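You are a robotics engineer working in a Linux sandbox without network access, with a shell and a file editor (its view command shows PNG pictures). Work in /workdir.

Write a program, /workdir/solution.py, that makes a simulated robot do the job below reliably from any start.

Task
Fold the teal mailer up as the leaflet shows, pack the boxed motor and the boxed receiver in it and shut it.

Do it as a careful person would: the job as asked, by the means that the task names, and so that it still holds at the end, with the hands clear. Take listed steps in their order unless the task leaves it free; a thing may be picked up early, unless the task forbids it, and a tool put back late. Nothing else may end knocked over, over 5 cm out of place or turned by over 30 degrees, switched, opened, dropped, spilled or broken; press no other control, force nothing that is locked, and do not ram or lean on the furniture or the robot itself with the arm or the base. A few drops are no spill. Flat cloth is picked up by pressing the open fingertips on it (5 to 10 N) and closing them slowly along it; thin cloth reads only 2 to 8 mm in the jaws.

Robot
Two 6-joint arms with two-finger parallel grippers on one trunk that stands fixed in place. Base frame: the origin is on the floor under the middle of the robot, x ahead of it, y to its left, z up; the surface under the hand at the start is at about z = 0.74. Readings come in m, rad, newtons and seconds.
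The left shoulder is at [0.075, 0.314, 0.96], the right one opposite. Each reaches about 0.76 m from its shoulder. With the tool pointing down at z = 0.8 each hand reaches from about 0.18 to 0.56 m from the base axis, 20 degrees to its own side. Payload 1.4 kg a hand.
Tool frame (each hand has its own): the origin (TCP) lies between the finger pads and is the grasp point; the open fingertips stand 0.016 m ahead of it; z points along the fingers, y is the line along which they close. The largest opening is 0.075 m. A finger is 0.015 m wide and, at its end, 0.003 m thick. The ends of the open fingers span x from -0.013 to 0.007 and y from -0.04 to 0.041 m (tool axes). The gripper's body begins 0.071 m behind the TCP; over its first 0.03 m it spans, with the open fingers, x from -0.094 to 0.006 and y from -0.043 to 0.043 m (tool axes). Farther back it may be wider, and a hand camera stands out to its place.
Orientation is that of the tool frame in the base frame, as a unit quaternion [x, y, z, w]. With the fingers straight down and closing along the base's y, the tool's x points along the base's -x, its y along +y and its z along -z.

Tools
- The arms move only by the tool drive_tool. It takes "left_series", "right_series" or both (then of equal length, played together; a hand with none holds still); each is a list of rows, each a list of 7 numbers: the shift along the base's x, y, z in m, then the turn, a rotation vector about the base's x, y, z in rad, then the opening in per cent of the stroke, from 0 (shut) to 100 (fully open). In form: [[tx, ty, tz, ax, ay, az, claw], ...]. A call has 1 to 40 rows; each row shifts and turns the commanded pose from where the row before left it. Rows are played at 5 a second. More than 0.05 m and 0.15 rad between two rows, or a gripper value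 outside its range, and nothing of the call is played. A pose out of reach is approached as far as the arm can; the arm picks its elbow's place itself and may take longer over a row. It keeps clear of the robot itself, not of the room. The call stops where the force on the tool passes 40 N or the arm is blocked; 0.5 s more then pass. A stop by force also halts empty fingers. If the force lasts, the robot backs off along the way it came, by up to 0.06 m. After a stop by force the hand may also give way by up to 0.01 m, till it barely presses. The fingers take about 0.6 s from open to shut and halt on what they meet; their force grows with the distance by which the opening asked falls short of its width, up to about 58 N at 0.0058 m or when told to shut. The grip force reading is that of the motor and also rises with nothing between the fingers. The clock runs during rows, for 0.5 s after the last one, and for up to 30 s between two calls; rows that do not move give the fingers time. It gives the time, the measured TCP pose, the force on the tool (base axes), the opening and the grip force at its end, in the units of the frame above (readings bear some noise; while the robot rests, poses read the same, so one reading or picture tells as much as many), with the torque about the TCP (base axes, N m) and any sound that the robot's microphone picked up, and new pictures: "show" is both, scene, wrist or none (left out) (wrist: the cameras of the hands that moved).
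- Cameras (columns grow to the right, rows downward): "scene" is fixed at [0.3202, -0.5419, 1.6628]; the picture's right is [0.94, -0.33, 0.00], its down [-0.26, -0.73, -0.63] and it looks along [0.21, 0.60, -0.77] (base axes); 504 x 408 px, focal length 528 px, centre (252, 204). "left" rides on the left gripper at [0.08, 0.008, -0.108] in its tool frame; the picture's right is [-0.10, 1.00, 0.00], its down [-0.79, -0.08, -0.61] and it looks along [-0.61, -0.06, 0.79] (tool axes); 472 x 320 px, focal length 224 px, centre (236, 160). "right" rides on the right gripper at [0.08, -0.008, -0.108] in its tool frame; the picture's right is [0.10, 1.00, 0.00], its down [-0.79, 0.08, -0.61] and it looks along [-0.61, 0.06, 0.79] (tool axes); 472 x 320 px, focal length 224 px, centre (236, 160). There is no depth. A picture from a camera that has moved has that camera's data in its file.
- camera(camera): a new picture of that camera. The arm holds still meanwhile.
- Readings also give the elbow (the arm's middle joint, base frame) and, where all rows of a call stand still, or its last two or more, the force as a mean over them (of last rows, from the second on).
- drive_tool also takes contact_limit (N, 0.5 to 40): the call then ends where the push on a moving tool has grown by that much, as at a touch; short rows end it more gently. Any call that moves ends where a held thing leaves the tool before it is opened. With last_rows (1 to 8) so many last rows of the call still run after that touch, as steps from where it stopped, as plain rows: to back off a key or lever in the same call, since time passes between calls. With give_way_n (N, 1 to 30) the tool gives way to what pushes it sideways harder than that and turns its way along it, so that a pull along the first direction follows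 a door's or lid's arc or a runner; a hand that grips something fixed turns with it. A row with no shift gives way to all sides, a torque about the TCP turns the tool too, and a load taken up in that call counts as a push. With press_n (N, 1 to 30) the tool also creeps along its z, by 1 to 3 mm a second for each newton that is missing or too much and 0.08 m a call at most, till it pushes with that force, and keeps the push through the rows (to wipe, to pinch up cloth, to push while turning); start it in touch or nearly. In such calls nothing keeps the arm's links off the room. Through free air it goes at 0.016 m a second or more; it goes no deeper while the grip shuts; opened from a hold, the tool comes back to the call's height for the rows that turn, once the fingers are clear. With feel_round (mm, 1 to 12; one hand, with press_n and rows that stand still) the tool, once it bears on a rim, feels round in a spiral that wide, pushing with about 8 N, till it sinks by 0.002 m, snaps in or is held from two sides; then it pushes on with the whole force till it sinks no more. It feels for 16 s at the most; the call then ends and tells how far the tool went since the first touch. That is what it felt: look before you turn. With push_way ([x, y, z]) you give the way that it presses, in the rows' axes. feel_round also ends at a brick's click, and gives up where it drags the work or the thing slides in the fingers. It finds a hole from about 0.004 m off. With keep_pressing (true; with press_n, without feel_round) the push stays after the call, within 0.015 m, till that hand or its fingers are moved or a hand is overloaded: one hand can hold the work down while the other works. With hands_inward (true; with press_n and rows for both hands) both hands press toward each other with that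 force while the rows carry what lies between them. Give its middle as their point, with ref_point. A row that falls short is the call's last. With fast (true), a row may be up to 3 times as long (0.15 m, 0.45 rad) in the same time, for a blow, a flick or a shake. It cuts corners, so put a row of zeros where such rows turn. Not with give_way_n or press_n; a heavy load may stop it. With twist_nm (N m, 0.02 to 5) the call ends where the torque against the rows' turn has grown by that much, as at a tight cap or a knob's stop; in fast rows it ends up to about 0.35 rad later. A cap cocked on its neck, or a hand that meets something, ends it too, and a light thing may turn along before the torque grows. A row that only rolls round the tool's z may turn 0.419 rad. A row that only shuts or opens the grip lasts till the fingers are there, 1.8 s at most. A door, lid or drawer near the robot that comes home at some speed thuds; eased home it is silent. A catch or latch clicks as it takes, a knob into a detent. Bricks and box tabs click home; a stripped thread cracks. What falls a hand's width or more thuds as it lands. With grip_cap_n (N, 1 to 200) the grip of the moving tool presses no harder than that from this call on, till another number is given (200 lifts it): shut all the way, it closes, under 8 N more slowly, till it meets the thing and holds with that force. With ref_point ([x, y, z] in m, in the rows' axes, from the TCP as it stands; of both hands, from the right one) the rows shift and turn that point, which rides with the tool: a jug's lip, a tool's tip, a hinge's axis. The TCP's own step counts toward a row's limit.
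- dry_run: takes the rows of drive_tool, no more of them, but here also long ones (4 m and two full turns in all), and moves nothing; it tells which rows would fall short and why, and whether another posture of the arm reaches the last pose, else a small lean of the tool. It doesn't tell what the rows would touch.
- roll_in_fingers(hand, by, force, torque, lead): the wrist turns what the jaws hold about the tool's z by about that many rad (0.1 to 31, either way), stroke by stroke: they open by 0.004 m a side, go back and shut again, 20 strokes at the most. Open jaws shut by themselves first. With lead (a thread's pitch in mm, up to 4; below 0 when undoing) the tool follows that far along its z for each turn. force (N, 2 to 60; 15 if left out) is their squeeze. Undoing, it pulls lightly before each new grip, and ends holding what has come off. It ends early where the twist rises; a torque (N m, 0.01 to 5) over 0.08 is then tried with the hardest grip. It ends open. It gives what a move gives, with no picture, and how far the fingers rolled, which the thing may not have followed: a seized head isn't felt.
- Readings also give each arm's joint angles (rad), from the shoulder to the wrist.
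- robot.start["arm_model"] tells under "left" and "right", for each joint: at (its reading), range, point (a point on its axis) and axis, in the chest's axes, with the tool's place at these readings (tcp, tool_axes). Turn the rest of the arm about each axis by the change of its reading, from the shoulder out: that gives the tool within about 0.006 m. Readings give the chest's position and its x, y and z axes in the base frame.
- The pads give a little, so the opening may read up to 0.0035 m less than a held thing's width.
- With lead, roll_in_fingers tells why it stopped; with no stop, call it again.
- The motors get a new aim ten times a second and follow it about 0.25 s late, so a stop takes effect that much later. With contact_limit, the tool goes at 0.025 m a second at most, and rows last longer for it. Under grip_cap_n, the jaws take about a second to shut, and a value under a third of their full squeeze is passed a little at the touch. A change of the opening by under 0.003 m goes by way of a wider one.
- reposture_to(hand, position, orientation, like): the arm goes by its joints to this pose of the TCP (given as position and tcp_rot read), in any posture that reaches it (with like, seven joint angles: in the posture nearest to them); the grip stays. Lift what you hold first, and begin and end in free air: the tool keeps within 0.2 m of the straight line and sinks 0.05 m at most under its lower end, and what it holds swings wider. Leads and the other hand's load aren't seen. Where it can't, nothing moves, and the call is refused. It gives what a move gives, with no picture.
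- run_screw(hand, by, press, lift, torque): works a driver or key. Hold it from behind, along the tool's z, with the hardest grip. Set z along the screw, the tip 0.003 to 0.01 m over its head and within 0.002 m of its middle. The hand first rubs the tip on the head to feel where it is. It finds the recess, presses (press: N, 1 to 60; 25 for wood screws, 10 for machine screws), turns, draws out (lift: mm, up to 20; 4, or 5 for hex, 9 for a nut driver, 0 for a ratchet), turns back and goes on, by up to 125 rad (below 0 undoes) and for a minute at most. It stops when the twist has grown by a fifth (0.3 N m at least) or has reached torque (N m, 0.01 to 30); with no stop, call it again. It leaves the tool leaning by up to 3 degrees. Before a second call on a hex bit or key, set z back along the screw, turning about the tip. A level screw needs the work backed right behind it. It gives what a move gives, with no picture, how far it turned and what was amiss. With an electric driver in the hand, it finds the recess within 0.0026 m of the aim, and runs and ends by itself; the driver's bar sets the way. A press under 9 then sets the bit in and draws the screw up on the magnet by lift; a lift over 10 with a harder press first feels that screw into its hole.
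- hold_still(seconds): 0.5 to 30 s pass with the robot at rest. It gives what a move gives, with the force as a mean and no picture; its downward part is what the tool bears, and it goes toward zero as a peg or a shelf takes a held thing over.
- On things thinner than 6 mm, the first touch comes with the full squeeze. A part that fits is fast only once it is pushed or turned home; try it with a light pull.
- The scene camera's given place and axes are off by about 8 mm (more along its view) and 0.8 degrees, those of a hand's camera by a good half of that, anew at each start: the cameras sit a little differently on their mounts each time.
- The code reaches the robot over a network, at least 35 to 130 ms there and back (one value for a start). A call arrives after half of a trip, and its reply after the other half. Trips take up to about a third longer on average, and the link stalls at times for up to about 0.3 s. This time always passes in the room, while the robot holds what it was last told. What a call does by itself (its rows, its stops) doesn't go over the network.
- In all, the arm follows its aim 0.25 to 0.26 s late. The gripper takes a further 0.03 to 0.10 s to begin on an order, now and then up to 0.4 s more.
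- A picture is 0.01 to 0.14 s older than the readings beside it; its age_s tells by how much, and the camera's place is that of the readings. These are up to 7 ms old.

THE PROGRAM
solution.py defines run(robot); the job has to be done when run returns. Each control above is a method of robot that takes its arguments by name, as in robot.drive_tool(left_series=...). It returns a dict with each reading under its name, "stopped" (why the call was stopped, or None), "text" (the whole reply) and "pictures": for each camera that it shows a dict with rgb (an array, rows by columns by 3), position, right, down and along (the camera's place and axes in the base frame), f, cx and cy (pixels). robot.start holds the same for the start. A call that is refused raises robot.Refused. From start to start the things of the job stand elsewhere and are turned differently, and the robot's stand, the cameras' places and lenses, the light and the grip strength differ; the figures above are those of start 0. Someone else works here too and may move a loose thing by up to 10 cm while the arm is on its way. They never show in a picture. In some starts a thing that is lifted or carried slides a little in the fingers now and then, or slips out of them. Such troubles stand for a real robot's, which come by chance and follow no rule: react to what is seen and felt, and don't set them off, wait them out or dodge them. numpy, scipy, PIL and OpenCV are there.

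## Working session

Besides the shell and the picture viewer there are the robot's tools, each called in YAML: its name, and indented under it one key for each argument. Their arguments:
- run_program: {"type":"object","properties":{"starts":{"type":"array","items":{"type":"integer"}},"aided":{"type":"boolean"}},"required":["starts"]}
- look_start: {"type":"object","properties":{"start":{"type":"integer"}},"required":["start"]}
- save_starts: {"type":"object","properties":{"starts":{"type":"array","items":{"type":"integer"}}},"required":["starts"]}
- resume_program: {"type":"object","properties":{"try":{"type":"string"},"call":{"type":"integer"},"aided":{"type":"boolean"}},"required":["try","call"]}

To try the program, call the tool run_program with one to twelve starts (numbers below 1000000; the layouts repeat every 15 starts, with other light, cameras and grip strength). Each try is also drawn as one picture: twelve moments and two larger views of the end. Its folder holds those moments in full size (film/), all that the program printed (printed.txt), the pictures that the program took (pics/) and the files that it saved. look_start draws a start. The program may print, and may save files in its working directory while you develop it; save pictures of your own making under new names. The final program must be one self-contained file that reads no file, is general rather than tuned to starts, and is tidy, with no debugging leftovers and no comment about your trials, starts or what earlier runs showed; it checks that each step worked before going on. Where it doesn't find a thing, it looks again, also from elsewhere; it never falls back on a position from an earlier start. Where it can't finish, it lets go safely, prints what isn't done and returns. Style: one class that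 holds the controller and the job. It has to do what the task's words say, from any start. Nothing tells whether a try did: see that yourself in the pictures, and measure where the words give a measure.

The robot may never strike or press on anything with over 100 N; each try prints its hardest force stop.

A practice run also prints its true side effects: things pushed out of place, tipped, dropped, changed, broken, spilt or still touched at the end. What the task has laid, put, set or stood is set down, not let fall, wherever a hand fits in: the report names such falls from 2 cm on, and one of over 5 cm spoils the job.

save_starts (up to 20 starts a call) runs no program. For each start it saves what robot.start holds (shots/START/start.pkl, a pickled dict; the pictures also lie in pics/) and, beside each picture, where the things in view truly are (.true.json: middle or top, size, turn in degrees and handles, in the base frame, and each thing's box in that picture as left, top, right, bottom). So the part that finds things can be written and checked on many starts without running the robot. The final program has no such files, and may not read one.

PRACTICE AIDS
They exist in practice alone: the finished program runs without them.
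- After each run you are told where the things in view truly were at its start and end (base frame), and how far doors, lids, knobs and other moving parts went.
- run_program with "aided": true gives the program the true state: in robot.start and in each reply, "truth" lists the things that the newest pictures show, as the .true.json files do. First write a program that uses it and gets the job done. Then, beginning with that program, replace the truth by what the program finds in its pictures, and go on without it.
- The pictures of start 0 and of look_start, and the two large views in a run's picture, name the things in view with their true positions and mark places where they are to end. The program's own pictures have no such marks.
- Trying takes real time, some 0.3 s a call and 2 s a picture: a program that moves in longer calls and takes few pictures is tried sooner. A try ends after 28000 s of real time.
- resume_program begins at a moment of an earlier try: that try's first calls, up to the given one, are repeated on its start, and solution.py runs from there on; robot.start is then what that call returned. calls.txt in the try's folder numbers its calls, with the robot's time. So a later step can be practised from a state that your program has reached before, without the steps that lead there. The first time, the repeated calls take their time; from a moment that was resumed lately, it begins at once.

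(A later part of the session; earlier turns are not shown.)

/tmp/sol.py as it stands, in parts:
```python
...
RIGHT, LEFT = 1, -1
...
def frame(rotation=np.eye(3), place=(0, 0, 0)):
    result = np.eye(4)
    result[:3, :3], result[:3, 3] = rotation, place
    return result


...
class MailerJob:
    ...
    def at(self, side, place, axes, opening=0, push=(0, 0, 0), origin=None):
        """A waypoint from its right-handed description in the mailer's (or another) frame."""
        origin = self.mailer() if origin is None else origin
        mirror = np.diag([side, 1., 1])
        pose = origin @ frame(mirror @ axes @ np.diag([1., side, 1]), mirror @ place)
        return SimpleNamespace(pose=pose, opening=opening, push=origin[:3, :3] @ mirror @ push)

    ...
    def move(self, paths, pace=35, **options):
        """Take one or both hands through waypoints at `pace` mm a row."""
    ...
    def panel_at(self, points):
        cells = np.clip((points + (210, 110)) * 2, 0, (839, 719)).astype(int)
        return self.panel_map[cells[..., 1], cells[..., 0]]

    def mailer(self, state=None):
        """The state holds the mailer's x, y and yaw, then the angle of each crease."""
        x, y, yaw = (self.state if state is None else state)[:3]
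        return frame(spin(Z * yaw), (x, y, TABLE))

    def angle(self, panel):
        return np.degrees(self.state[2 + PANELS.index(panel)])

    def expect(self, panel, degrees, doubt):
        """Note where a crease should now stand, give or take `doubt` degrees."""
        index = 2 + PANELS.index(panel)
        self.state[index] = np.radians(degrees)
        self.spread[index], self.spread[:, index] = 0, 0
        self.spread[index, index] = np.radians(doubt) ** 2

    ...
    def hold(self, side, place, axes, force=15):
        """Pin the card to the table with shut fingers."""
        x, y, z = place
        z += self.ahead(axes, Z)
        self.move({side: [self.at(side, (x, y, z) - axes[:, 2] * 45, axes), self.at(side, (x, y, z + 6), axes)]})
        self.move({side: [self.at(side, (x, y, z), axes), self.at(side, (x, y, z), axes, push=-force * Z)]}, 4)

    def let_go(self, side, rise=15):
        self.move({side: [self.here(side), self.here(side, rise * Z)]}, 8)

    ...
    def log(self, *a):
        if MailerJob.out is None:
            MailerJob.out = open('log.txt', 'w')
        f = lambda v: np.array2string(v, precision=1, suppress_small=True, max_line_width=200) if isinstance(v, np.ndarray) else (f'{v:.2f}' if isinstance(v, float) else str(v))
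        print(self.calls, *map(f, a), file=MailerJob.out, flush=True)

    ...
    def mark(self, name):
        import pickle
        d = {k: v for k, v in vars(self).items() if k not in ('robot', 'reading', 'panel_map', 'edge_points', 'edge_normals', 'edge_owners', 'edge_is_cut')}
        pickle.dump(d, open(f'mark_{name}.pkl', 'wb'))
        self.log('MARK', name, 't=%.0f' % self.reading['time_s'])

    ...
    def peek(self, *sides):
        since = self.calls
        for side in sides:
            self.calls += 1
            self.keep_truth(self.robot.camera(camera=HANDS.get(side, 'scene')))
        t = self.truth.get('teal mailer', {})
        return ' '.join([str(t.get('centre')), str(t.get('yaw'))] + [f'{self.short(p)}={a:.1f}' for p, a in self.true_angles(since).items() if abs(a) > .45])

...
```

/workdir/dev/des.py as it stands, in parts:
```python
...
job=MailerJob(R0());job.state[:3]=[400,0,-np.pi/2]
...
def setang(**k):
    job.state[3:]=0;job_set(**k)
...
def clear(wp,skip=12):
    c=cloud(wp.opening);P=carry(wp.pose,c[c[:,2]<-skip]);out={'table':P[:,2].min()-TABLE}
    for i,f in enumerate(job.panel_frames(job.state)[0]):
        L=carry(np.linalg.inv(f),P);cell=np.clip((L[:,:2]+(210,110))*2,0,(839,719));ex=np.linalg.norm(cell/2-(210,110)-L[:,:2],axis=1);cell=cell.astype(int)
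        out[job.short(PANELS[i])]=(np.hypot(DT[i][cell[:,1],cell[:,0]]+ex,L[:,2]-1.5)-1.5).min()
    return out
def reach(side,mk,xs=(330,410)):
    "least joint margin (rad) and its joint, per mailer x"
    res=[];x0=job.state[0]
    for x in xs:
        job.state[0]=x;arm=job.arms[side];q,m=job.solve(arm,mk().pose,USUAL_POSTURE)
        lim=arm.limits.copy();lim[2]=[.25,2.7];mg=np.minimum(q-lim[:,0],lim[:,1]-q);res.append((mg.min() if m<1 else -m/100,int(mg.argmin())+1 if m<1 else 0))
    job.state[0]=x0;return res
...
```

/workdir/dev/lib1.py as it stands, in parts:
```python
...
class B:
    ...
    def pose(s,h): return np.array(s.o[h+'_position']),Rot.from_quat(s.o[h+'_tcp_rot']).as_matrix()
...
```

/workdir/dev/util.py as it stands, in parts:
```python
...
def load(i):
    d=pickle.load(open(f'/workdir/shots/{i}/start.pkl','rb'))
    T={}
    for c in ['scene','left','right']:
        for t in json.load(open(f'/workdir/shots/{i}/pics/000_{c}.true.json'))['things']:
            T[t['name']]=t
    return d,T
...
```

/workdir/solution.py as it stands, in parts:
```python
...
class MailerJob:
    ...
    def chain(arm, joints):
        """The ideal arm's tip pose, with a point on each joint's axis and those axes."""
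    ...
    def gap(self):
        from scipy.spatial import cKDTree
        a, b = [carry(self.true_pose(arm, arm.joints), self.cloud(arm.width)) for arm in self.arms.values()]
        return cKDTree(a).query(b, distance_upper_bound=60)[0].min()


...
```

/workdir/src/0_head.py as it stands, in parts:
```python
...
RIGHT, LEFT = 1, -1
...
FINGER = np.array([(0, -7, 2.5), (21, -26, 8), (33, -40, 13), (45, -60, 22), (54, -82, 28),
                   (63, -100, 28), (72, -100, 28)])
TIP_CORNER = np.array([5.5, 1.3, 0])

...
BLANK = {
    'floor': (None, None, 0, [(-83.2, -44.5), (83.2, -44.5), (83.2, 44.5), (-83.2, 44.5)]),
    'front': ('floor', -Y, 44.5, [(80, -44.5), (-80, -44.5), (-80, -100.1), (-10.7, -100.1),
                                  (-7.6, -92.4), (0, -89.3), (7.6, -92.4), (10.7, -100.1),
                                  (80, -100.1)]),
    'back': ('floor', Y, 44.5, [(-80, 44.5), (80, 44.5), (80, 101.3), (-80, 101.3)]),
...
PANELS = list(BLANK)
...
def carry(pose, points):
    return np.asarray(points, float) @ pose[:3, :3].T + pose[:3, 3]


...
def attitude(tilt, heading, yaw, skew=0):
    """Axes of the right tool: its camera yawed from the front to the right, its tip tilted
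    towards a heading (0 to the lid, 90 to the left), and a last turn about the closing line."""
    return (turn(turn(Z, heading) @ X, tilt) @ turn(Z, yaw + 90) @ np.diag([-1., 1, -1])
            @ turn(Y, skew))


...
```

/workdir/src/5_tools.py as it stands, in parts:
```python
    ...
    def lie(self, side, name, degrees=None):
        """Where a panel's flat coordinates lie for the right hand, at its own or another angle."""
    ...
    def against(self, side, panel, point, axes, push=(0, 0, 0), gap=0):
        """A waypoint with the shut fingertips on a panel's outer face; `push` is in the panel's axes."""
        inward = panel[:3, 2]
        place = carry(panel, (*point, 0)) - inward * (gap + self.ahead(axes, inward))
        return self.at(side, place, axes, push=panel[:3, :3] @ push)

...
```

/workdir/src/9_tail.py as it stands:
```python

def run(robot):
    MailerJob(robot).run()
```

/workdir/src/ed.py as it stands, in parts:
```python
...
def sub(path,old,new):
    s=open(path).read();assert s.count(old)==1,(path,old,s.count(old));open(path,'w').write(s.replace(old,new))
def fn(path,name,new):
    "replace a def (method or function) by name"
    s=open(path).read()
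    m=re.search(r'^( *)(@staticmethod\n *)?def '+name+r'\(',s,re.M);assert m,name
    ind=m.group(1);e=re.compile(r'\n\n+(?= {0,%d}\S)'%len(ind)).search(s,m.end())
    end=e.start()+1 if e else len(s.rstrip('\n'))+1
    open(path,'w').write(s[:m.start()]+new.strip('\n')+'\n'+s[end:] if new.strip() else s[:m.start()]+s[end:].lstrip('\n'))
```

```bash
cd /workdir/src; cat 4_lay.py 5_tools.py dev.py mk.py; cat x/a.py
```

```text
    # ---- Laying things out ----

    def find_blank(self):
        origin = self.square_frame((300, 0))
        self.move({side: [self.at(side, (200, 0, 200), attitude(10, 30, 30), STROKE, origin=origin)] for side in HANDS})
        views = [self.take(side) for side in (0, RIGHT, LEFT)]
        self.state[:3] = 450, 0, 0
        self.state = self.search(views, self.state, 280, range(0, 360, 6))
        self.log('found', self.state[:2], np.degrees(self.state[2]))  #D

    def drag_blank(self, target):
        """Slide the flat blank under both hands' fingertips until it lies square at the target."""
        final = carry(self.square_frame(target), BLANK_MIDDLE)
        for _ in range(9):
            middle = carry(self.mailer(), BLANK_MIDDLE)
            swing = wrap(-90 - np.degrees(self.state[2]))
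            if abs(swing) < 3 and np.linalg.norm(final - middle) < 9:
                return
            swing = np.clip(swing, -60, 60)

            def stroke(side, share, height, push=(0, 0, 0)):
                place = turn(Z, side * swing * (share - .5)) @ (62, 0, height)
                return self.at(side, place, attitude(28, 65, 5), push=push,
                               origin=self.square_frame(middle + (final - middle) * share))

            def pressed(side, share, drag):
                point = stroke(side, share, CARD, (0, 0, -4))
                way = stroke(side, share + .01, CARD).pose[:3, 3] - point.pose[:3, 3]
                point.push = point.push + drag * way / (np.linalg.norm(way) + .01)
                return point

            self.move({side: [stroke(side, 0, 45), stroke(side, 0, 12)] for side in HANDS})
            self.move({side: [stroke(side, 0, CARD), pressed(side, 0, 0)] for side in HANDS}, 4)
            self.move({side: [pressed(side, share, 2.5) for share in np.linspace(0, 1, 9)] for side in HANDS}, 8)
            self.move({side: [stroke(side, 1, CARD), stroke(side, 1, 15)] for side in HANDS}, 6)
            origin = self.square_frame(final)
            self.move({side: [self.at(side, (100, -70, 90), attitude(15, 40, 20), origin=origin)] for side in HANDS})
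            self.state[2] += np.radians(swing)
            self.state[:2] += (final - carry(self.mailer(), BLANK_MIDDLE))[:2]
            self.look(RIGHT, LEFT, shift=15)
        raise Failed('the blank does not follow the fingertips')

    # ---- Handling card ----

    def lie(self, side, name, degrees=None):
        """Where a panel's flat coordinates lie for the right hand, at its own or another angle."""
        panel = name if name in BLANK else (name, side)
        state = self.state.copy()
        if degrees is not None:
            state[2 + PANELS.index(panel)] = np.radians(degrees)
        mirror = np.diag([side, 1., 1, 1])
        return mirror @ np.linalg.inv(self.mailer()) @ self.panel_frames(state)[0][PANELS.index(panel)] @ mirror

    @staticmethod
    def ahead(axes, way, finger=None):
        """How far the end of the shut fingers, or of one finger, reaches along `way` from its middle."""
        return np.abs(way @ axes) @ (6, 2.5 if finger is None else 1.25, 0)

    def against(self, side, panel, point, axes, push=(0, 0, 0), gap=0):
        """A waypoint with the shut fingertips on a panel's outer face; `push` is in the panel's axes."""
        inward = panel[:3, 2]
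        place = carry(panel, (*point, 0)) - inward * (gap + self.ahead(axes, inward))
        return self.at(side, place, axes, push=panel[:3, :3] @ push)

    def hold(self, side, place, axes, force=15):
        """Pin the card to the table with shut fingers."""
        x, y, z = place
        z += self.ahead(axes, Z)
        self.move({side: [self.at(side, (x, y, z) - axes[:, 2] * 45, axes), self.at(side, (x, y, z + 6), axes)]})
        self.move({side: [self.at(side, (x, y, z), axes), self.at(side, (x, y, z), axes, push=-force * Z)]}, 4)

    def let_go(self, side, rise=15):
        self.move({side: [self.here(side), self.here(side, rise * Z)]}, 8)

    def pry(self, side, name, edge, outward, axes, degrees, force):
        """Lift a flat panel by the friction of one fingertip on its edge."""
        opening = 60
        lower = axes[:, 1] * -np.sign(axes[2, 1]) * (opening / 2 + 1.25)
        offset = outward * self.ahead(axes, outward, 1) + Z * self.ahead(axes, Z, 1) - lower

        def go(pace, *steps):
            path = []
            for angle, gap, rise, inward, up in steps:
                panel = self.lie(side, name, angle)
                path.append(self.at(side, carry(panel, edge) + offset + gap * outward + rise * Z, axes, opening,
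                                    panel[:3, :3] @ (up * Z - inward * outward)))
            self.move({side: path}, pace)

        go(35, (0, 12, 35, 0, 0), (0, 7, 6, 0, 0))
        self.look(side)
        go(4, (0, 7, 0, 0, 0), (0, 7, 0, 0, -4))
        go(3, (0, 0, 0, 2.5, -4), (0, 0, 0, force + 2.5, -3.5))
        go(3, (0, 0, 0, force, -1), (0, 0, 0, force, 0),
           *[(angle, 0, 0, force, force * .4) for angle in np.linspace(0, degrees, 5)[1:]])
        self.log(self.peek(side))  #D
        go(6, (degrees * .6, 0, 0, force / 2, 0), (degrees / 2, 0, 0, 0, 0), (degrees / 2, 20, 0, 0, 0))

    def sweep(self, side, name, point, stages, rest=0, drag=.4):
        """Waypoints that push a panel round its crease; a stage is an angle and the tool's attitude."""
        _, away, crease, outline = BLANK[name if name in BLANK else (name, RIGHT)]
        lever, length = away[:2] @ point - crease, np.ptp(np.array(outline) @ cross(away, Z)[:2])
        angles, attitudes = np.array([stage[0] for stage in stages]), np.array([stage[1] for stage in stages])
        path = []
        for angle in np.linspace(angles[0], angles[-1], int(np.ptp(angles) / 10) + 2):
            axes = attitude(*(np.interp(angle, angles, column) for column in attitudes.T))
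            force = CREASE_MOMENT * length / lever * np.clip((angle - rest) / max(18, rest), 0, 1)
            path.append(self.against(side, self.lie(side, name, angle), point, axes, force * (Z - drag * away)))
        return path

    # ---- development ----
    calls = 0
    verbose = True
    truth = {}
    out = None

    def log(self, *a):
        if MailerJob.out is None:
            MailerJob.out = open('log.txt', 'w')
        f = lambda v: np.array2string(v, precision=1, suppress_small=True, max_line_width=200) if isinstance(v, np.ndarray) else (f'{v:.2f}' if isinstance(v, float) else str(v))
        print(self.calls, *map(f, a), file=MailerJob.out, flush=True)

    def keep_truth(self, reply):
        for t in reply.get('truth') or []:
            self.truth[t['name']] = dict(t, call=self.calls)

    def true_angles(self, since):
        out = {}
        for p in PANELS[1:]:
            n = p if isinstance(p, str) else HANDS[p[1]] + ' ' + p[0]
            n = n.replace('wing', 'lid wing').replace('top', 'wall top').replace('outer', 'outer wall').replace('inner', 'inner wall')
            n = {'front': 'front wall', 'back': 'back wall', 'tuck': 'tuck flap'}.get(n, n)
            t = self.truth.get('teal mailer ' + n)
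            if t and t['call'] > since:
                out[p] = t['now']
        return out

    @staticmethod
    def short(p):
        return p if isinstance(p, str) else 'RL'[p[1] < 0] + ''.join(w[0] for w in p[0].split())

    def trace(self, paths):
        M = self.mailer()
        for side in paths if self.verbose else ():
            arm = self.arms[side]
            mirror = np.array([side, 1, 1])
            err = (self.true_pose(arm, arm.joints)[:3, 3] - arm.goal[:3, 3]) @ M[:3, :3] * mirror
            ex = [l[:90] for l in self.reading['text'].split('\n') if not l.startswith(('left_', 'right_', 'left joints', 'right joints', 'time_s', 'chest', 'stops so far'))]
            self.log(' ', arm.name[0], self.tip(side), 'e', err, 'F', self.felt(side) @ M[:3, :3] * mirror, 'w%.0f' % arm.width, *ex, *(['GAP %.0f' % self.gap()] if self.gap() < 35 else []))

    def mark(self, name):
        import pickle
        d = {k: v for k, v in vars(self).items() if k not in ('robot', 'reading', 'panel_map', 'edge_points', 'edge_normals', 'edge_owners', 'edge_is_cut')}
        pickle.dump(d, open(f'mark_{name}.pkl', 'wb'))
        self.log('MARK', name, 't=%.0f' % self.reading['time_s'])

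    def overlay(self, view, state, name):
        im = cv2.resize(np.uint8(255 * (view.rgb / 255) ** .8), None, fx=2, fy=2, interpolation=cv2.INTER_CUBIC)
        if hasattr(view, 'hits') and len(view.hits) == len(view.edges.points):
            for p, h in zip(self.visible_edges(view, state).pixels if 0 else view.edges.pixels, view.hits):
                cv2.circle(im, tuple(np.int32((p * 2 + .5) * 8)), 8, (255, 255, 0) if h else (255, 0, 0), -1, shift=3)
        cv2.drawContours(im, cv2.findContours(cv2.resize(view.hidden, None, fx=2, fy=2), cv2.RETR_LIST, cv2.CHAIN_APPROX_SIMPLE)[0], -1, (120, 120, 255))
        cv2.imwrite(name, im[..., ::-1])

    def save_look(self, views, spread, true):
        import pickle
        vs = [dict(vars(v), rgb=np.uint8(v.rgb), teal=None, tint=None) for v in views]
        pickle.dump((vs, self.state.copy(), spread, true), open(f'look_{self.calls:03d}.pkl', 'wb'))

    def report(self, views, fit, true):
        d = (fit.state[:2] - self.state[:2])
        a = np.degrees(fit.state[3:]); sd = np.degrees(np.sqrt(np.diag(fit.spread)[3:]))
        txt = ' '.join(f"{self.short(p)}={v:.0f}" + (f"~{s:.0f}" if s > 2.5 else '') + (f"({true[p]:.0f})" if p in true else '') for p, v, s in zip(PANELS[1:], a, sd) if abs(v) > 2.5 or abs(true.get(p, 0)) > 1.5)
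        self.log('LOOK', [v.side for v in views], '%.2f/%d' % (fit.share, fit.sought.sum()), fit.state[:2], '%.1f' % wrap(np.degrees(fit.state[2])), 'd', d, txt)
        for v in views:
            self.overlay(v, fit.state, f'v{self.calls:03d}_{HANDS.get(v.side, "scene")[0]}.jpg')

    def peek(self, *sides):
        since = self.calls
        for side in sides:
            self.calls += 1
            self.keep_truth(self.robot.camera(camera=HANDS.get(side, 'scene')))
        t = self.truth.get('teal mailer', {})
        return ' '.join([str(t.get('centre')), str(t.get('yaw'))] + [f'{self.short(p)}={a:.1f}' for p, a in self.true_angles(since).items() if abs(a) > .45])

    _clouds = {}

    def cloud(self, w):
        from scipy.spatial import ConvexHull
        w = int(round(w / 5) * 5)
        if w not in self._clouds:
            P = []
            for piece in self.hand_shape(w):
                for t in piece[ConvexHull(piece).simplices].astype(float):
                    n = int(max(np.linalg.norm(t[0] - t[1]), np.linalg.norm(t[0] - t[2]), np.linalg.norm(t[1] - t[2])) / 9) + 1
                    P += [t[0] + (t[1] - t[0]) * i / n + (t[2] - t[0]) * j / n for i in range(n + 1) for j in range(n + 1 - i)]
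            P = np.array(P)
            self._clouds[w] = P[np.unique(np.round(P / 8), axis=0, return_index=True)[1]]
        return self._clouds[w]

    def gap(self):
        from scipy.spatial import cKDTree
        a, b = [carry(self.true_pose(arm, arm.joints), self.cloud(arm.width)) for arm in self.arms.values()]
        return cKDTree(a).query(b, distance_upper_bound=60)[0].min()

#!/usr/bin/env python3
"""mk.py final | mk.py [exp.py] [RUN mark]"""
import sys,glob,base64,zlib,os,pickle
os.chdir('/workdir/src');a=sys.argv[1:]
parts=sorted(glob.glob('[0-8]*_*.py'));body=''.join(open(p).read() for p in parts)
if a==['final']:
    s=''.join(l for l in (body+open('9_tail.py').read()).splitlines(True) if not l.rstrip().endswith('#D'))
else:
    s=body+open('dev.py').read()
    if a and a[0].endswith('.py'): s+='\n'+open('x/'+a.pop(0)).read()
    else: s+='\ndef exp(job): job.run()\n'
    if a:
        d=glob.glob(f'/workdir/runs/{a[0]}*')[0];raw=open(f'{d}/mark_{a[1]}.pkl','rb').read()
        s+=f'''
def run(robot):
    import pickle,zlib,base64
    job=MailerJob.__new__(MailerJob);vars(job).update(pickle.loads(zlib.decompress(base64.b64decode({base64.b64encode(zlib.compress(raw))!r}))))
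    job.robot,job.reading=robot,robot.start;job.build_blank()
    for arm in job.arms.values(): job.read_arm(arm)
    exp(job)
'''
        print('resume',d[9:],pickle.loads(raw)['calls'])
    else: s+='\ndef run(robot):\n    exp(MailerJob(robot))\n'
open(os.environ.get('OUT','/workdir/solution.py'),'w').write(s)
def exp(j):
    R,L=RIGHT,LEFT
    j.let_go(L,30);j.hold(L,(-30,15,3),attitude(48,0,90),18)
    A=attitude(48,90,0,5)
    up=A[:,1]*np.sign(A[2,1])*13
    j.move({R:[j.at(R,(140,72,22)+up,A,24),j.at(R,(126,72,4)+up,A,24)]})
    j.move({R:[j.at(R,(102,72,3)+up,A,24,push=(-1.5,0,0))]},4)
    j.log(j.peek(R))
    j.expect(('back ear',R),42,5)
    def grip(th,op,push=(0,0,0)):
        j.expect('back',th,5)
        return j.at(R,carry(j.lie(R,'back ear'),(97,72,1.5)),turn(X,th)@A,op,push)
    j.move({R:[grip(0,10),grip(0,0)]},3)
    j.log(j.peek(R))
    j.move({R:[grip(th,0) for th in (10,20,30,40)]},5)
    j.log(j.peek(R))
    j.move({R:[grip(20,0),grip(20,20)]},5)
    p=grip(20,20);p.pose=p.pose@frame(place=-45*Z)
    j.move({R:[p]},8)
    j.look(R)
    j.mark('lifted')
    A=attitude(52,92,5)
    j.move({R:[j.at(R,(135,86,10),A),j.at(R,(110,86,7),A)]},15)
    j.move({R:[j.at(R,(85,86,7),A,push=(-1,0,0)),j.at(R,(64,86,8),A,push=(-2,0,0))]},4)
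    j.log(j.peek(R))
    path=j.sweep(R,'back',(64,88),[(25,(52,92,5)),(90,(52,97,10)),(120,(50,100,20))],20)
    for i in range(0,len(path),2):
        path[i].push=path[i].push+j.mailer()[:3,:3]@(-X*max(0,2-i/3))
        j.move({R:path[i:i+2]},6);j.log(j.peek(R))
    j.mark('b130')
```

View /workdir/start0/pics/000_scene.png

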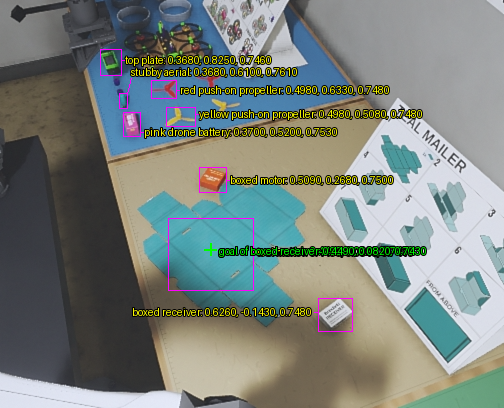

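```bash
cd /workdir; cat dev/des.py dev/opt.py dev/util.py dev/v.py dev/l.sh; ls runs | tail -5; ls runs/031*; dev/l.sh 031
```

```text
import os,sys,pickle,time,numpy as np
os.system('OUT=/tmp/sol.py /workdir/src/mk.py');sys.path.insert(0,'/tmp');os.chdir('/tmp')
from sol import *
from scipy.spatial import cKDTree,ConvexHull
np.set_printoptions(precision=1,suppress=True,linewidth=170)
MailerJob.out=open('/dev/null','w')
class R0: start=pickle.load(open('/workdir/shots/0/start.pkl','rb'))
job=MailerJob(R0());job.state[:3]=[400,0,-np.pi/2]
_c={}
def cloud(w):
    if w not in _c:
        P=[]
        for piece in job.hand_shape(w):
            for t in piece[ConvexHull(piece).simplices].astype(float):
                n=int(max(np.linalg.norm(t[0]-t[1]),np.linalg.norm(t[0]-t[2]),np.linalg.norm(t[1]-t[2]))/5)+1
                P+=[t[0]+(t[1]-t[0])*i/n+(t[2]-t[0])*j/n for i in range(n+1) for j in range(n+1-i)]
        _c[w]=np.unique(np.round(np.array(P)/2.5),axis=0)*2.5
    return _c[w]
DT=[cv2.distanceTransform(np.uint8(job.panel_map!=i+1),cv2.DIST_L2,5)/2 for i in range(len(PANELS))]
def setang(**k):
    job.state[3:]=0;job_set(**k)
def job_set(**k):
    for p in PANELS[1:]:
        n=job.short(p)
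        for key in (n[1:] if not isinstance(p,str) else None,n):
            if key in k: job.state[2+PANELS.index(p)]=np.radians(k[key])
def clear(wp,skip=12):
    c=cloud(wp.opening);P=carry(wp.pose,c[c[:,2]<-skip]);out={'table':P[:,2].min()-TABLE}
    for i,f in enumerate(job.panel_frames(job.state)[0]):
        L=carry(np.linalg.inv(f),P);cell=np.clip((L[:,:2]+(210,110))*2,0,(839,719));ex=np.linalg.norm(cell/2-(210,110)-L[:,:2],axis=1);cell=cell.astype(int)
        out[job.short(PANELS[i])]=(np.hypot(DT[i][cell[:,1],cell[:,0]]+ex,L[:,2]-1.5)-1.5).min()
    return out
def reach(side,mk,xs=(330,410)):
    "least joint margin (rad) and its joint, per mailer x"
    res=[];x0=job.state[0]
    for x in xs:
        job.state[0]=x;arm=job.arms[side];q,m=job.solve(arm,mk().pose,USUAL_POSTURE)
        lim=arm.limits.copy();lim[2]=[.25,2.7];mg=np.minimum(q-lim[:,0],lim[:,1]-q);res.append((mg.min() if m<1 else -m/100,int(mg.argmin())+1 if m<1 else 0))
    job.state[0]=x0;return res
def check(tag,side,place,axes,opening=0,skip=12,show=8,xs=(330,410)):
    mk=lambda:job.at(side,place,axes,opening);c=clear(mk(),skip)
    print(tag,np.array(place,float),' '.join(f'{m:+.2f}(J{j})' for m,j in reach(side,mk,xs)),{k:round(v) for k,v in c.items() if v<show})
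def on(panel,x,y,z=0):
    return carry(np.linalg.inv(job.mailer())@job.panel_frames(job.state)[0][PANELS.index(panel)],(x,y,z))
"""offline attitude search. key=(angles dict, place, opening, ignore list, other hand wp-args or None)"""
from des import *
from scipy.ndimage import distance_transform_edt
LO=np.array([-330,-330,-3.]);CELL=3.;SH=(221,201,122)
FL={}
for i,p in enumerate(PANELS):
    r,c=np.nonzero(job.panel_map[::3,::3]==i+1);FL[p]=np.c_[c*1.5-210,r*1.5-110,np.full(len(r),1.5)]
def wp_local(side,place,axes,opening=0):
    return np.linalg.inv(job.mailer())@job.at(side,place,axes,opening).pose
def field(ang,ignore=(),other=None):
    setang(**ang);occ=np.zeros(SH,bool);Mi=np.linalg.inv(job.mailer())
    P=[carry(Mi@f,FL[p]) for p,f in zip(PANELS,job.panel_frames(job.state)[0]) if job.short(p) not in ignore]
    if other: P.append(carry(wp_local(*other),fullcloud(other[3] if len(other)>3 else 0)))
    I=np.round((np.vstack(P)-LO)/CELL).astype(int);I=I[((I>=0)&(I<SH)).all(1)];occ[tuple(I.T)]=True
    D=distance_transform_edt(~occ)*CELL-1.5
    return np.minimum(D,(np.arange(SH[2])*CELL+LO[2])[None,None]).astype(np.float32)
def fullcloud(w):
    a=np.linspace(0,2*np.pi,24);cyl=np.array([(-44+34*np.cos(t),34*np.sin(t),-s) for t in a for s in range(215,290,8)])
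    return np.vstack([cloud(w),cyl])
def grid(tilts=range(0,76,5),heads=range(-30,131,10),yaws=range(-90,181,15)):
    return [(t,h,y) for t in tilts for h in (heads if t else [0]) for y in yaws]
def score(D,place,G,opening=0,skip=14,fn=None):
    c=fullcloud(opening);c=c[c[:,2]<-skip];c=c[np.unique(np.round(c/5),axis=0,return_index=True)[1]];need=(2-c[:,2]*.12).astype(np.float32)
    out=np.empty(len(G))
    for k,g in enumerate(G):
        A=attitude(*g);P=c@A.T+(place(A) if callable(place) else place)
        I=np.clip(np.round((P-LO)/CELL).astype(int),0,np.array(SH)-1)
        out[k]=(D[I[:,0],I[:,1],I[:,2]]/need).min()
    return out
def ikm(place,g,xs=(330,410)):
    A=attitude(*g);p=place(A) if callable(place) else place
    r=[];arm=job.arms[1];x0=job.state[0]
    for x in xs:
        job.state[0]=x;q,m=job.solve(arm,job.at(1,p,A).pose,USUAL_POSTURE)
        lim=arm.limits.copy();lim[2]=[.55,2.6];mg=np.minimum(q-lim[:,0],lim[:,1]-q);r.append((mg.min() if m<1 else -1,int(mg.argmin())+1))
    job.state[0]=x0;return min(r)
def best(tag,keys,G=None,n=6,skip=14,margin=.12,cap=1.6):
    "keys: dicts with ang, place, [opening, ignore, other]; all for the right hand"
    G=G or grid();S=np.array([score(field(k['ang'],k.get('ignore',()),k.get('other')),k['place'],G,k.get('opening',0),skip) for k in keys]).min(0)
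    res=[];tried=0
    for i in np.argsort(-S)[:500]:
        if S[i]<0.05 or (len(res)>=n*4 and S[i]<cap): break
        m=min(ikm(k['place'],G[i]) for k in (keys[0],keys[-1]))
        if m[0]>margin: res.append((min(S[i],cap)+min(m[0],.4),G[i],S[i],m))
    print(tag,' | '.join(f'{g} c{s:.1f} m{m[0]:.2f}J{m[1]}' for _,g,s,m in sorted(res,reverse=True)[:n]),flush=True)
def onp(ang,panel,x,y,z=-4):
    setang(**ang);return on(panel,x,y,z)
import json,pickle,numpy as np,cv2
def load(i):
    d=pickle.load(open(f'/workdir/shots/{i}/start.pkl','rb'))
    T={}
    for c in ['scene','left','right']:
        for t in json.load(open(f'/workdir/shots/{i}/pics/000_{c}.true.json'))['things']:
            T[t['name']]=t
    return d,T
def proj(p,P):
    P=np.asarray(P,float)-np.asarray(p['position'])
    z=P@np.asarray(p['along'])
    return np.stack([p['cx']+p['f']*(P@np.asarray(p['right']))/z,p['cy']+p['f']*(P@np.asarray(p['down']))/z],-1)
def rect(p,o,ex,ey,x0,x1,y0,y1,res):
    xs=np.arange(x0,x1,res);ys=np.arange(y1,y0,-res)
    X,Y=np.meshgrid(xs,ys)
    P=np.asarray(o)+X[...,None]*ex+Y[...,None]*ey
    uv=proj(p,P).astype(np.float32)
    return cv2.remap(p['rgb'],uv[...,0]-0.5,uv[...,1]-0.5,cv2.INTER_CUBIC)
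def loadpic(path):
    p=json.load(open(path.replace('.png','.json')))
    p={k:(np.array(v) if isinstance(v,list) else v) for k,v in p.items()}
    p['rgb']=cv2.imread(path)[...,::-1].copy()
    return p
def save(path,im): cv2.imwrite(path,np.ascontiguousarray(im[...,::-1]))
#!/usr/bin/env python3
# v.py RUN scale cols glob[:crop]...  (looks in the run folder and its pics)
import sys,glob
from PIL import Image,ImageDraw
d=sorted(glob.glob('/workdir/runs/'+sys.argv[1]+'*'))[0];sc=float(sys.argv[2]);c=int(sys.argv[3]);ims=[]
for n in sys.argv[4:]:
    n,*crop=n.split(':')
    for f in sorted(glob.glob(f'{d}/{n}*.jpg')) or sorted(glob.glob(f'{d}/pics/{n}*.png')) or sorted(glob.glob(f'{d}/{n}*.png')):
        im=Image.open(f).convert('RGB');k=2 if f.endswith('jpg') else 1
        if crop: im=im.crop([int(v)*k for v in crop[0].split(',')])
        s=sc*472/im.width;im=im.resize((int(im.width*s),int(im.height*s)),Image.LANCZOS)
        ImageDraw.Draw(im).text((3,3),f.split('/')[-1][:-4],fill=(255,0,255));ims.append(im)
W=max(i.width for i in ims);rows=[ims[i:i+c] for i in range(0,len(ims),c)]
M=Image.new('RGB',(W*c,sum(max(i.height for i in r) for r in rows)));y=0
for r in rows:
    for k,i in enumerate(r): M.paste(i,(k*W,y))
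    y+=max(i.height for i in r)
M.save('/workdir/pics/a.png')
#!/bin/bash
# print the log of the newest (or given) run
d=$(ls -d /workdir/runs/${1:-}* | tail -1); echo $d; sed 's/  */ /g; s/\[ /[/g; s/ \]/]/g' $d/log.txt
027_start3
028_start3
029_start3
030_start3
031_start3
calls.txt
film
film.png
log.txt
look_080.pkl
mark_b130.pkl
mark_lifted.pkl
pics
printed.txt
solution.py
v080_r.jpg
/workdir/runs/031_start3
68 l [7. 22.4 35.7] e [0.3 -1.3 -0.3] F [0.3 -0.1 0.4] w0
69 l [-28.5 13.9 11.6] e [1.5 -1.1 0.7] F [0.3 -0.2 -0.1] w0
70 l [-30.5 10.6 -1.6] e [-0.5 -4.4 -6.5] F [0.4 -0.1 -16.4] w0
71 r [117.7 65.7 12.] e [0.4 -6.3 -1.7] F [0.1 0.8 0.5] w24
72 r [90.8 69.8 12.7] e [-2.5 -2.2 0.] F [-0.6 -0.2 0.1] w24
73 [0.41, 0.002, 0.741] -89.0 Rbe=24.8
74 r [90.8 69.9 13.] e [-1.8 -2.1 0.1] F [0.6 -0. -0.1] w2
75 [0.41, 0.002, 0.741] -89.0 Rbe=41.1
76 r [91.5 56.2 27.3] e [-1.1 -2. -0.6] F [0.1 0.5 0.3] w2 GAP 18
77 [0.41, 0.002, 0.741] -89.0 back=39.6 Rbe=41.4
78 r [93. 65.6 21.5] e [0.3 -0.8 -0.1] F [0. -0.1 0.1] w20
79 r [125.9 58.7 50.3] e [-0. -1.2 -0.8] F [0. 0.1 0.1] w20
80 LOOK [1] 0.96/139 [398.8 1.8] -88.9 d [1.4 -0.7] back=15(15) Rbe=23(21)
80 MARK lifted t=108
81 r [108.7 86.5 15.1] e [-1.3 0.5 8.1] F [0.4 -0.2 0.] w0
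82 r [77.5 96.2 8.9] e [13.5 10.2 0.9] F [-5.7 -1.3 -0.9] w0 GAP 34
83 [0.409, 0.003, 0.741] -87.0 back=11.1 Rbe=37.1 Rw=-1.5 Lo=1.0
84 r [73.3 86.2 17.6] e [9.3 2.2 -3.2] F [-2.8 -3.6 1.6] w0
85 [0.409, 0.003, 0.741] -87.0 back=22.2 lid=-0.5 Rbe=46.6 Rw=-3.7 Lo=0.9
86 r [76.1 72.7 20.4] e [12.1 -3.7 -11.6] F [-3.2 -5. 1.7] w0
87 [0.409, 0.003, 0.741] -87.0 back=31.7 lid=-0.8 Rbe=46.5 Rw=-1.5 Lo=0.9
88 r [69.3 42.6 28.1] e [5.3 -22.6 -12.5] F [-1. -2.1 1.6] w0
89 [0.409, 0.004, 0.741] -87.0 back=17.6 lid=-0.9 Rbe=107.4 Rw=-1.5 Lo=0.9
90 r [66.4 19.9 31.8] e [2.4 -31.1 -13.4] F [-0.4 0.4 -0.3] w0 GAP 20
91 [0.409, 0.004, 0.741] -87.0 back=15.6 lid=-0.9 Rbe=95.3 Rw=-1.5 Lo=0.9
92 r [70.3 7.5 27.5] e [6.3 -28.6 -17.3] F [-0.3 0.4 -0.4] w0 GAP 9
93 [0.409, 0.004, 0.741] -87.0 back=14.4 lid=-0.9 Rbe=76.4 Rw=-1.5 Lo=0.9
94 r [72.7 2.4 21.8] e [8.7 -26.5 -21.] F [-0.3 0.5 -0.2] w0 GAP 7
95 [0.409, 0.004, 0.741] -87.0 back=13.8 lid=-0.9 Rbe=70.2 Rw=-1.5 Lo=0.9
95 MARK b130 t=122
```

```bash
cd /workdir/src; cat > /tmp/e.py <<'EOF'
import sys; sys.path.insert(0,'/workdir/src')
from ed import *
fn('5_tools.py','against','''    def against(self, side, name, point, axes, push=(0, 0, 0), gap=0):
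        """A waypoint with the shut fingertips behind a point of a panel and the fingers just touching
        its outer face or its edge; `push` is in the panel's axes."""
        panel = self.lie(side, name)
        local = FINGER_EDGES @ (panel[:3, :3].T @ axes).T + (*point, 0)
        behind = self.panel_at(local[:, :2]) == 1 + PANELS.index(name if name in BLANK else (name, RIGHT))
        return self.at(side, carry(panel, (*point, -gap - local[behind, 2].max())), axes, push=panel[:3, :3] @ push)
''')
sub('0_head.py',"TIP_CORNER =","""FINGER_EDGES = np.array([(x, sign * np.interp(behind, FINGER[:, 0], FINGER[:, 2]), -behind)
                         for behind in range(55) for sign in (1, -1)
                         for x in np.linspace(np.interp(behind, FINGER[:, 0], FINGER[:, 1]), 6, 5)])
TIP_CORNER =""")
EOF
python3 /tmp/e.py; cat ed.py
cat > /workdir/dev/d2.py <<'EOF'
from des import *
def wchk(tag,side,mk,show=8,skip=30,xs=(330,410)):
    c=clear(mk(),skip);p=carry(np.linalg.inv(job.mailer()),mk().pose[:3,3])
    print(tag,p,' '.join(f'{m:+.2f}(J{j})' for m,j in reach(side,mk,xs)),{k:round(v) for k,v in c.items() if v<show})
if __name__=='__main__':
  for th in (15,30,60,90,120,150):
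    setang(back=th,lid=10 if th>15 else 0)
    for a in [(55,90,0),(55,75,0),(60,80,-10),(50,100,10),(45,110,40)]:
        wchk(f'{th} {a}',1,lambda:job.against(1,'tuck',(50,197),attitude(*a)))
EOF
cd /workdir/dev; python3 d2.py
```

```text
import re
def sub(path,old,new):
    s=open(path).read();assert s.count(old)==1,(path,old,s.count(old));open(path,'w').write(s.replace(old,new))
def fn(path,name,new):
    "replace a def (method or function) by name"
    s=open(path).read()
    m=re.search(r'^( *)(@staticmethod\n *)?def '+name+r'\(',s,re.M);assert m,name
    ind=m.group(1);e=re.compile(r'\n\n+(?= {0,%d}\S)'%len(ind)).search(s,m.end())
    end=e.start()+1 if e else len(s.rstrip('\n'))+1
    open(path,'w').write(s[:m.start()]+new.strip('\n')+'\n'+s[end:] if new.strip() else s[:m.start()]+s[end:].lstrip('\n'))
15 (55, 90, 0) [ 50.  198.6  15.5] +0.60(J5) -0.47(J0) {'tuck': 2}
15 (55, 75, 0) [ 50.  199.4  12.6] +0.72(J5) +0.41(J3) {'lid': 3, 'tuck': 0}
15 (60, 80, -10) [ 50.  198.2  17. ] +0.59(J5) -0.01(J3) {'lid': 5, 'tuck': 4}
15 (50, 100, 10) [ 50.  200.2   9.5] -0.11(J0) -0.89(J0) {'tuck': -1}
15 (45, 110, 40) [ 50.  206.7 -14.4] -0.43(J0) -1.21(J0) {'table': -1, 'tuck': -1}
30 (55, 90, 0) [ 50.  182.3  73.2] +0.60(J5) -0.31(J0) {'tuck': 2}
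30 (55, 75, 0) [ 50.  185.9  68.8] +0.72(J5) +0.62(J3) {'tuck': 0}
30 (60, 80, -10) [ 50.  182.4  73.1] +0.59(J5) +0.51(J3) {'tuck': 4}
30 (50, 100, 10) [ 50.  183.2  72.1] +0.26(J3) -0.74(J0) {'tuck': 0}
30 (45, 110, 40) [ 50.  185.1  69.9] -0.26(J0) -1.04(J0) {'tuck': -1}
60 (55, 90, 0) [ 50.  120.1 135.4] +0.61(J5) +0.60(J3) {'tuck': 2}
60 (55, 75, 0) [ 50.  127.  132.8] +0.74(J5) +0.72(J5) {'tuck': 0}
60 (60, 80, -10) [ 50.  121.9 134.7] +0.60(J5) +0.59(J5) {'tuck': 3}
60 (50, 100, 10) [ 50.  118.5 135.9] +0.56(J4) -0.20(J0) {'tuck': 2}
60 (45, 110, 40) [ 50.  118.8 135.8] +0.22(J4) -0.51(J0) {'tuck': 2}
90 (55, 90, 0) [ 50.   35.5 153.9] +0.63(J5) +0.61(J5) {'tuck': 8}
90 (55, 75, 0) [ 50.   37.9 154.3] +0.48(J3) +0.74(J5) {'tuck': 3}
90 (60, 80, -10) [ 50.   37.6 154.3] +0.48(J3) +0.60(J5) {'tuck': 7}
90 (50, 100, 10) [ 50.   35.1 153.8] +0.67(J5) +0.52(J4) {}
90 (45, 110, 40) [ 50.   35.3 153.9] +0.52(J4) +0.17(J4) {}
120 (55, 90, 0) [ 50.  -39.7 128.8] +0.34(J3) +0.63(J5) {}
120 (55, 75, 0) [ 50.  -39.4 129. ] +0.12(J3) +0.45(J3) {}
120 (60, 80, -10) [ 50.  -39.6 128.9] +0.12(J3) +0.47(J3) {}
120 (50, 100, 10) [ 50.  -40.  128.5] +0.55(J3) +0.67(J5) {}
120 (45, 110, 40) [ 50.  -40.7 127.9] +0.75(J3) +0.59(J4) {}
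150 (55, 90, 0) [ 50.  -92.7  67.8] +0.05(J3) +0.41(J3) {}
150 (55, 75, 0) [ 50.  -92.4  68.7] -0.15(J3) +0.17(J3) {}
150 (60, 80, -10) [ 50.  -92.7  67.9] -0.13(J3) +0.20(J3) {}
150 (50, 100, 10) [ 50.  -92.8  67.5] +0.25(J3) +0.62(J3) {}
150 (45, 110, 40) [ 50.  -92.7  67.9] +0.43(J3) +0.75(J5) {}
```

```bash
cd /workdir/src; cat > x/a.py <<'EOF'
def exp(j):
    R,L=RIGHT,LEFT
    j.let_go(L,30);j.hold(L,(55,-20,3),attitude(50,90,0),18)
    def wp(th,force,gap=0,x=54):
        a=[np.interp(th,(15,60,90,120,150),c) for c in zip((55,80,0),(55,88,0),(52,95,0),(50,100,15),(45,110,40))]
        j.expect('back',th,5);j.expect('lid',force*7,3)
        return j.against(R,'tuck',(x,198),attitude(*a),force*Z+(0,-.3*force,0),gap)
    b=j.angle('back')
    p=wp(b,0,5)
    M=j.mailer()[:3,:3]
    def sh(p,v): return SimpleNamespace(pose=frame(place=M@v)@p.pose,push=p.push,opening=p.opening)
    j.move({R:[sh(p,(90,-40,50)),sh(p,(40,0,5))]})
    j.move({R:[p]},6)
    j.log(j.peek(R))
    for ths in [(20,30),(40,50),(60,70,80),(90,100,110),(120,130),(140,),(150,)]:
        j.move({R:[wp(th,1.5,x=np.interp(th,(50,100),(54,40))) for th in ths]},10);j.log(ths,j.peek(R))
    j.mark('b150')
    j.let_go(L,10)
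    j.move({L:[j.at(L,(170,-20,60),attitude(50,90,0))]},15)
    j.log(j.peek(L))
    j.move({R:[wp(th,1.5,x=40) for th in (160,)]},6);j.log(j.peek(L))
    j.move({R:[wp(th,1.5,x=40) for th in (150,130,110,90)]+[wp(80,0,10,40),wp(70,0,20,40)]},15);j.log(j.peek(L))
EOF
./mk.py a.py 031 lifted
```

```text
resume runs/031_start3 80
```

resume_program:
  try: "031_start3"
  call: 80
  aided: true

```text
start 3: the program crashed; ended at 119 s after 3 calls; force stops 0; side effects: mb box is still touched; picture: runs/032_start3/film.png
truly, at the start (base frame, m): teal mailer middle [0.452, -0.034, 0.741], turned -96.0 degrees; boxed motor middle [0.39, 0.242, 0.75], turned 45.0 degrees; teal mailer inside top [0.456, -0.034, 0.743], turned -96.0 degrees; boxed receiver middle [0.404, -0.3, 0.748], turned 23.0 degrees; teal mailer right front ear middle [0.371, -0.125, 0.741], turned to -0.0 degrees (shut 90.0, open 0.0); teal mailer right inner wall middle [0.434, -0.208, 0.741], turned to -0.0 degrees (shut 90.0, open 0.0); teal mailer right wall top middle [0.437, -0.177, 0.741], turned to -0.0 degrees (shut 90.0, open 0.0); teal mailer right outer wall middle [0.441, -0.145, 0.741], turned to -0.0 degrees (shut 90.0, open 0.0); teal mailer left front ear middle [0.39, 0.072, 0.741], turned to -0.0 degrees (shut 90.0, open 0.0); teal mailer front wall middle [0.379, -0.026, 0.741], turned to 0.0 degrees (shut 90.0, open 0.0); teal mailer right back ear middle [0.513, -0.139, 0.741], turned to 0.0 degrees (shut 90.0, open 0.0); teal mailer left outer wall middle [0.462, 0.078, 0.741], turned to -0.0 degrees (shut 90.0, open 0.0); teal mailer left wall top middle [0.466, 0.11, 0.741], turned to -0.0 degrees (shut 90.0, open 0.0); teal mailer left inner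 wall middle [0.469, 0.14, 0.741], turned to -0.0 degrees (shut 90.0, open 0.0); teal mailer back wall middle [0.524, -0.041, 0.741], turned to -0.0 degrees (shut 90.0, open 0.0); teal mailer right lid wing middle [0.586, -0.14, 0.741], turned to 0.0 degrees (shut 90.0, open 0.0)
truly, at the end (base frame, m): teal mailer middle [0.411, 0.0, 0.741], turned -89.0 degrees; boxed motor middle [0.39, 0.242, 0.75], turned 45.0 degrees; teal mailer inside top [0.415, 0.0, 0.743], turned -89.0 degrees; boxed receiver middle [0.404, -0.3, 0.748], turned 23.0 degrees; teal mailer left outer wall middle [0.408, 0.112, 0.742], turned to 0.1 degrees (shut 90.0, open 0.0); teal mailer left front ear middle [0.337, 0.097, 0.742], turned to 0.0 degrees (shut 90.0, open 0.0); teal mailer right back ear middle [0.482, -0.096, 0.755], turned to 21.0 degrees (shut 90.0, open 0.0); teal mailer left wall top middle [0.407, 0.143, 0.742], turned to -0.0 degrees (shut 90.0, open 0.0); teal mailer right wall top middle [0.414, -0.144, 0.742], turned to -0.0 degrees (shut 90.0, open 0.0); teal mailer right outer wall middle [0.413, -0.112, 0.742], turned to 0.0 degrees (shut 90.0, open 0.0); teal mailer right inner wall middle [0.415, -0.175, 0.742], turned to -0.0 degrees (shut 90.0, open 0.0); teal mailer front wall middle [0.338, -0.002, 0.742], turned to 0.1 degrees (shut 90.0, open 0.0); teal mailer left back ear middle [0.479, 0.1, 0.748], turned to 0.1 degrees (shut 90.0, open 0.0); teal mailer right lid wing middle [0.554, -0.089, 0.765], turned to 0.1 degrees (shut 90.0, open 0.0); teal mailer left inner wall middle [0.406, 0.174, 0.742], turned to -0.0 degrees (shut 90.0, open 0.0); teal mailer back wall middle [0.483, 0.001, 0.748], turned to 13.8 degrees (shut 90.0, open 0.0)
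truly, parts that move: teal mailer right front ear turns from 90 (shut) to 0 (open) degrees: -0 at the start, -0 to -0 on the way, 0 at the end; teal mailer right inner wall turns from 90 (shut) to 0 (open) degrees: -0 at the start, -0 to -0 on the way, -0 at the end; teal mailer right wall top turns from 90 (shut) to 0 (open) degrees: -0 at the start, -0 to -0 on the way, -0 at the end; teal mailer right outer wall turns from 90 (shut) to 0 (open) degrees: -0 at the start, -0 to -0 on the way, 0 at the end; teal mailer left front ear turns from 90 (shut) to 0 (open) degrees: -0 at the start, -0 to -0 on the way, 0 at the end; teal mailer front wall turns from 90 (shut) to 0 (open) degrees: 0 at the start, 0 to 0.1 on the way, 0.1 at the end; teal mailer right back ear turns from 90 (shut) to 0 (open) degrees: 0 at the start, 0 to 42 on the way, 21 at the end; teal mailer left outer wall turns from 90 (shut) to 0 (open) degrees: -0 at the start, -0 to 0.1 on the way, 0.1 at the end
Traceback (most recent call last):
  File "solution.py", line 962, in run
    exp(job)
    ~~~^^^^^
  File "solution.py", line 945, in exp
    j.move({R:[sh(p,(90,-40,50)),sh(p,(40,0,5))]})
    ~~~~~~^^^^^^^^^^^^^^^^^^^^^^^^^^^^^^^^^^^^^^^^
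  File "solution.py", line 279, in move
    plans = {side: self.plan(self.arms[side], path, pace) for side, path in paths.items()}
                   ~~~~~~~~~^^^^^^^^^^^^^^^^^^^^^^^^^^^^^
  File "solution.py", line 267, in plan
    joints = self.joints_for(arm, pose, after.wanted)
  File "solution.py", line 233, in joints_for
    raise Failed(f'the {arm.name} hand cannot reach its place')
<run_path>.Failed: the right hand cannot reach its place
```

```bash
/workdir/dev/l.sh
```

```text
/workdir/runs/032_start3
81 l [-24. 11.9 30.5] e [5.2 -1.7 -4.4] F [-0.5 -0.4 1.] w0
82 l [55.3 -19.6 11.7] e [0.3 0.4 0.8] F [-0.1 -0.2 -0.2] w0
83 l [58.2 -21. -0.5] e [3.2 -1. -5.5] F [-0.2 -0.2 -17.1] w0
83 UNREACH right [96. 198. 23.1] [0.1 1.6 0.3 0.9 0.6 0.2] 2.51
```

```bash
cd /workdir/src; sed -i 's/(55,80,0),(55,88,0)/(55,70,0),(55,85,0)/' x/a.py; sed -i 's/sh(p,(90,-40,50)),sh(p,(40,0,5))/sh(p,(80,-40,60)),sh(p,(30,-3,12))/' x/a.py; ./mk.py a.py 031 lifted
cat > /workdir/dev/sim.py <<'EOF'
#!/usr/bin/env python3
"""dry-run solution.py offline on a fake robot that goes where it is told (finds unreachable poses and crashes)"""
import sys,os,pickle,glob,numpy as np,runpy,traceback
from scipy.spatial.transform import Rotation
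os.makedirs('/tmp/sim',exist_ok=True);os.chdir('/tmp/sim')
G=runpy.run_path('/workdir/solution.py');MJ=G['MailerJob']
st=pickle.load(open('/workdir/shots/3/start.pkl','rb'))
class Rb:
    start=st;t=0
    def drive_tool(s,**k):
        s.t+=.2*max(len(v) for n,v in k.items() if n.endswith('series'))+.7
        return dict(st,stopped=None,text='',time_s=s.t)
    def hold_still(s,**k): return dict(st,stopped=None,text='',time_s=s.t)
def read_arm(self,arm):
    if not hasattr(arm,'wanted'): return old(self,arm)
    arm.joints=arm.wanted;arm.read=self.chain(arm,arm.joints)[0];arm.width=arm.opening
old=MJ.read_arm;MJ.read_arm=read_arm
MJ.peek=lambda s,*a:'';MJ.look=lambda s,*a,**k:True;MJ.mark=lambda s,n:None
def trace(self,paths):
    g=self.gap();q=[(a.name[0],np.minimum(a.wanted-a.limits[:,0],np.minimum(a.limits[:,1],[9,9,2.75,9,9,9])-a.wanted)) for a in (self.arms[s] for s in paths)]
    w=[f'{n}J{m.argmin()+1} {m.min():.2f}' for n,m in q if m.min()<.15]+([f'GAP {g:.0f}'] if g<15 else [])
    if w: print(self.calls,*w)
MJ.trace=trace
MJ.log=lambda s,*a:print(*a) if a and a[0]=='UNREACH' else None
r=Rb()
try: G['run'](r);print('ok t=%.0f'%r.t)
except Exception: print(traceback.format_exc(limit=-5)[-900:])
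EOF
chmod +x /workdir/dev/sim.py; /workdir/dev/sim.py
```

```text
resume runs/031_start3 80
ok t=43
```

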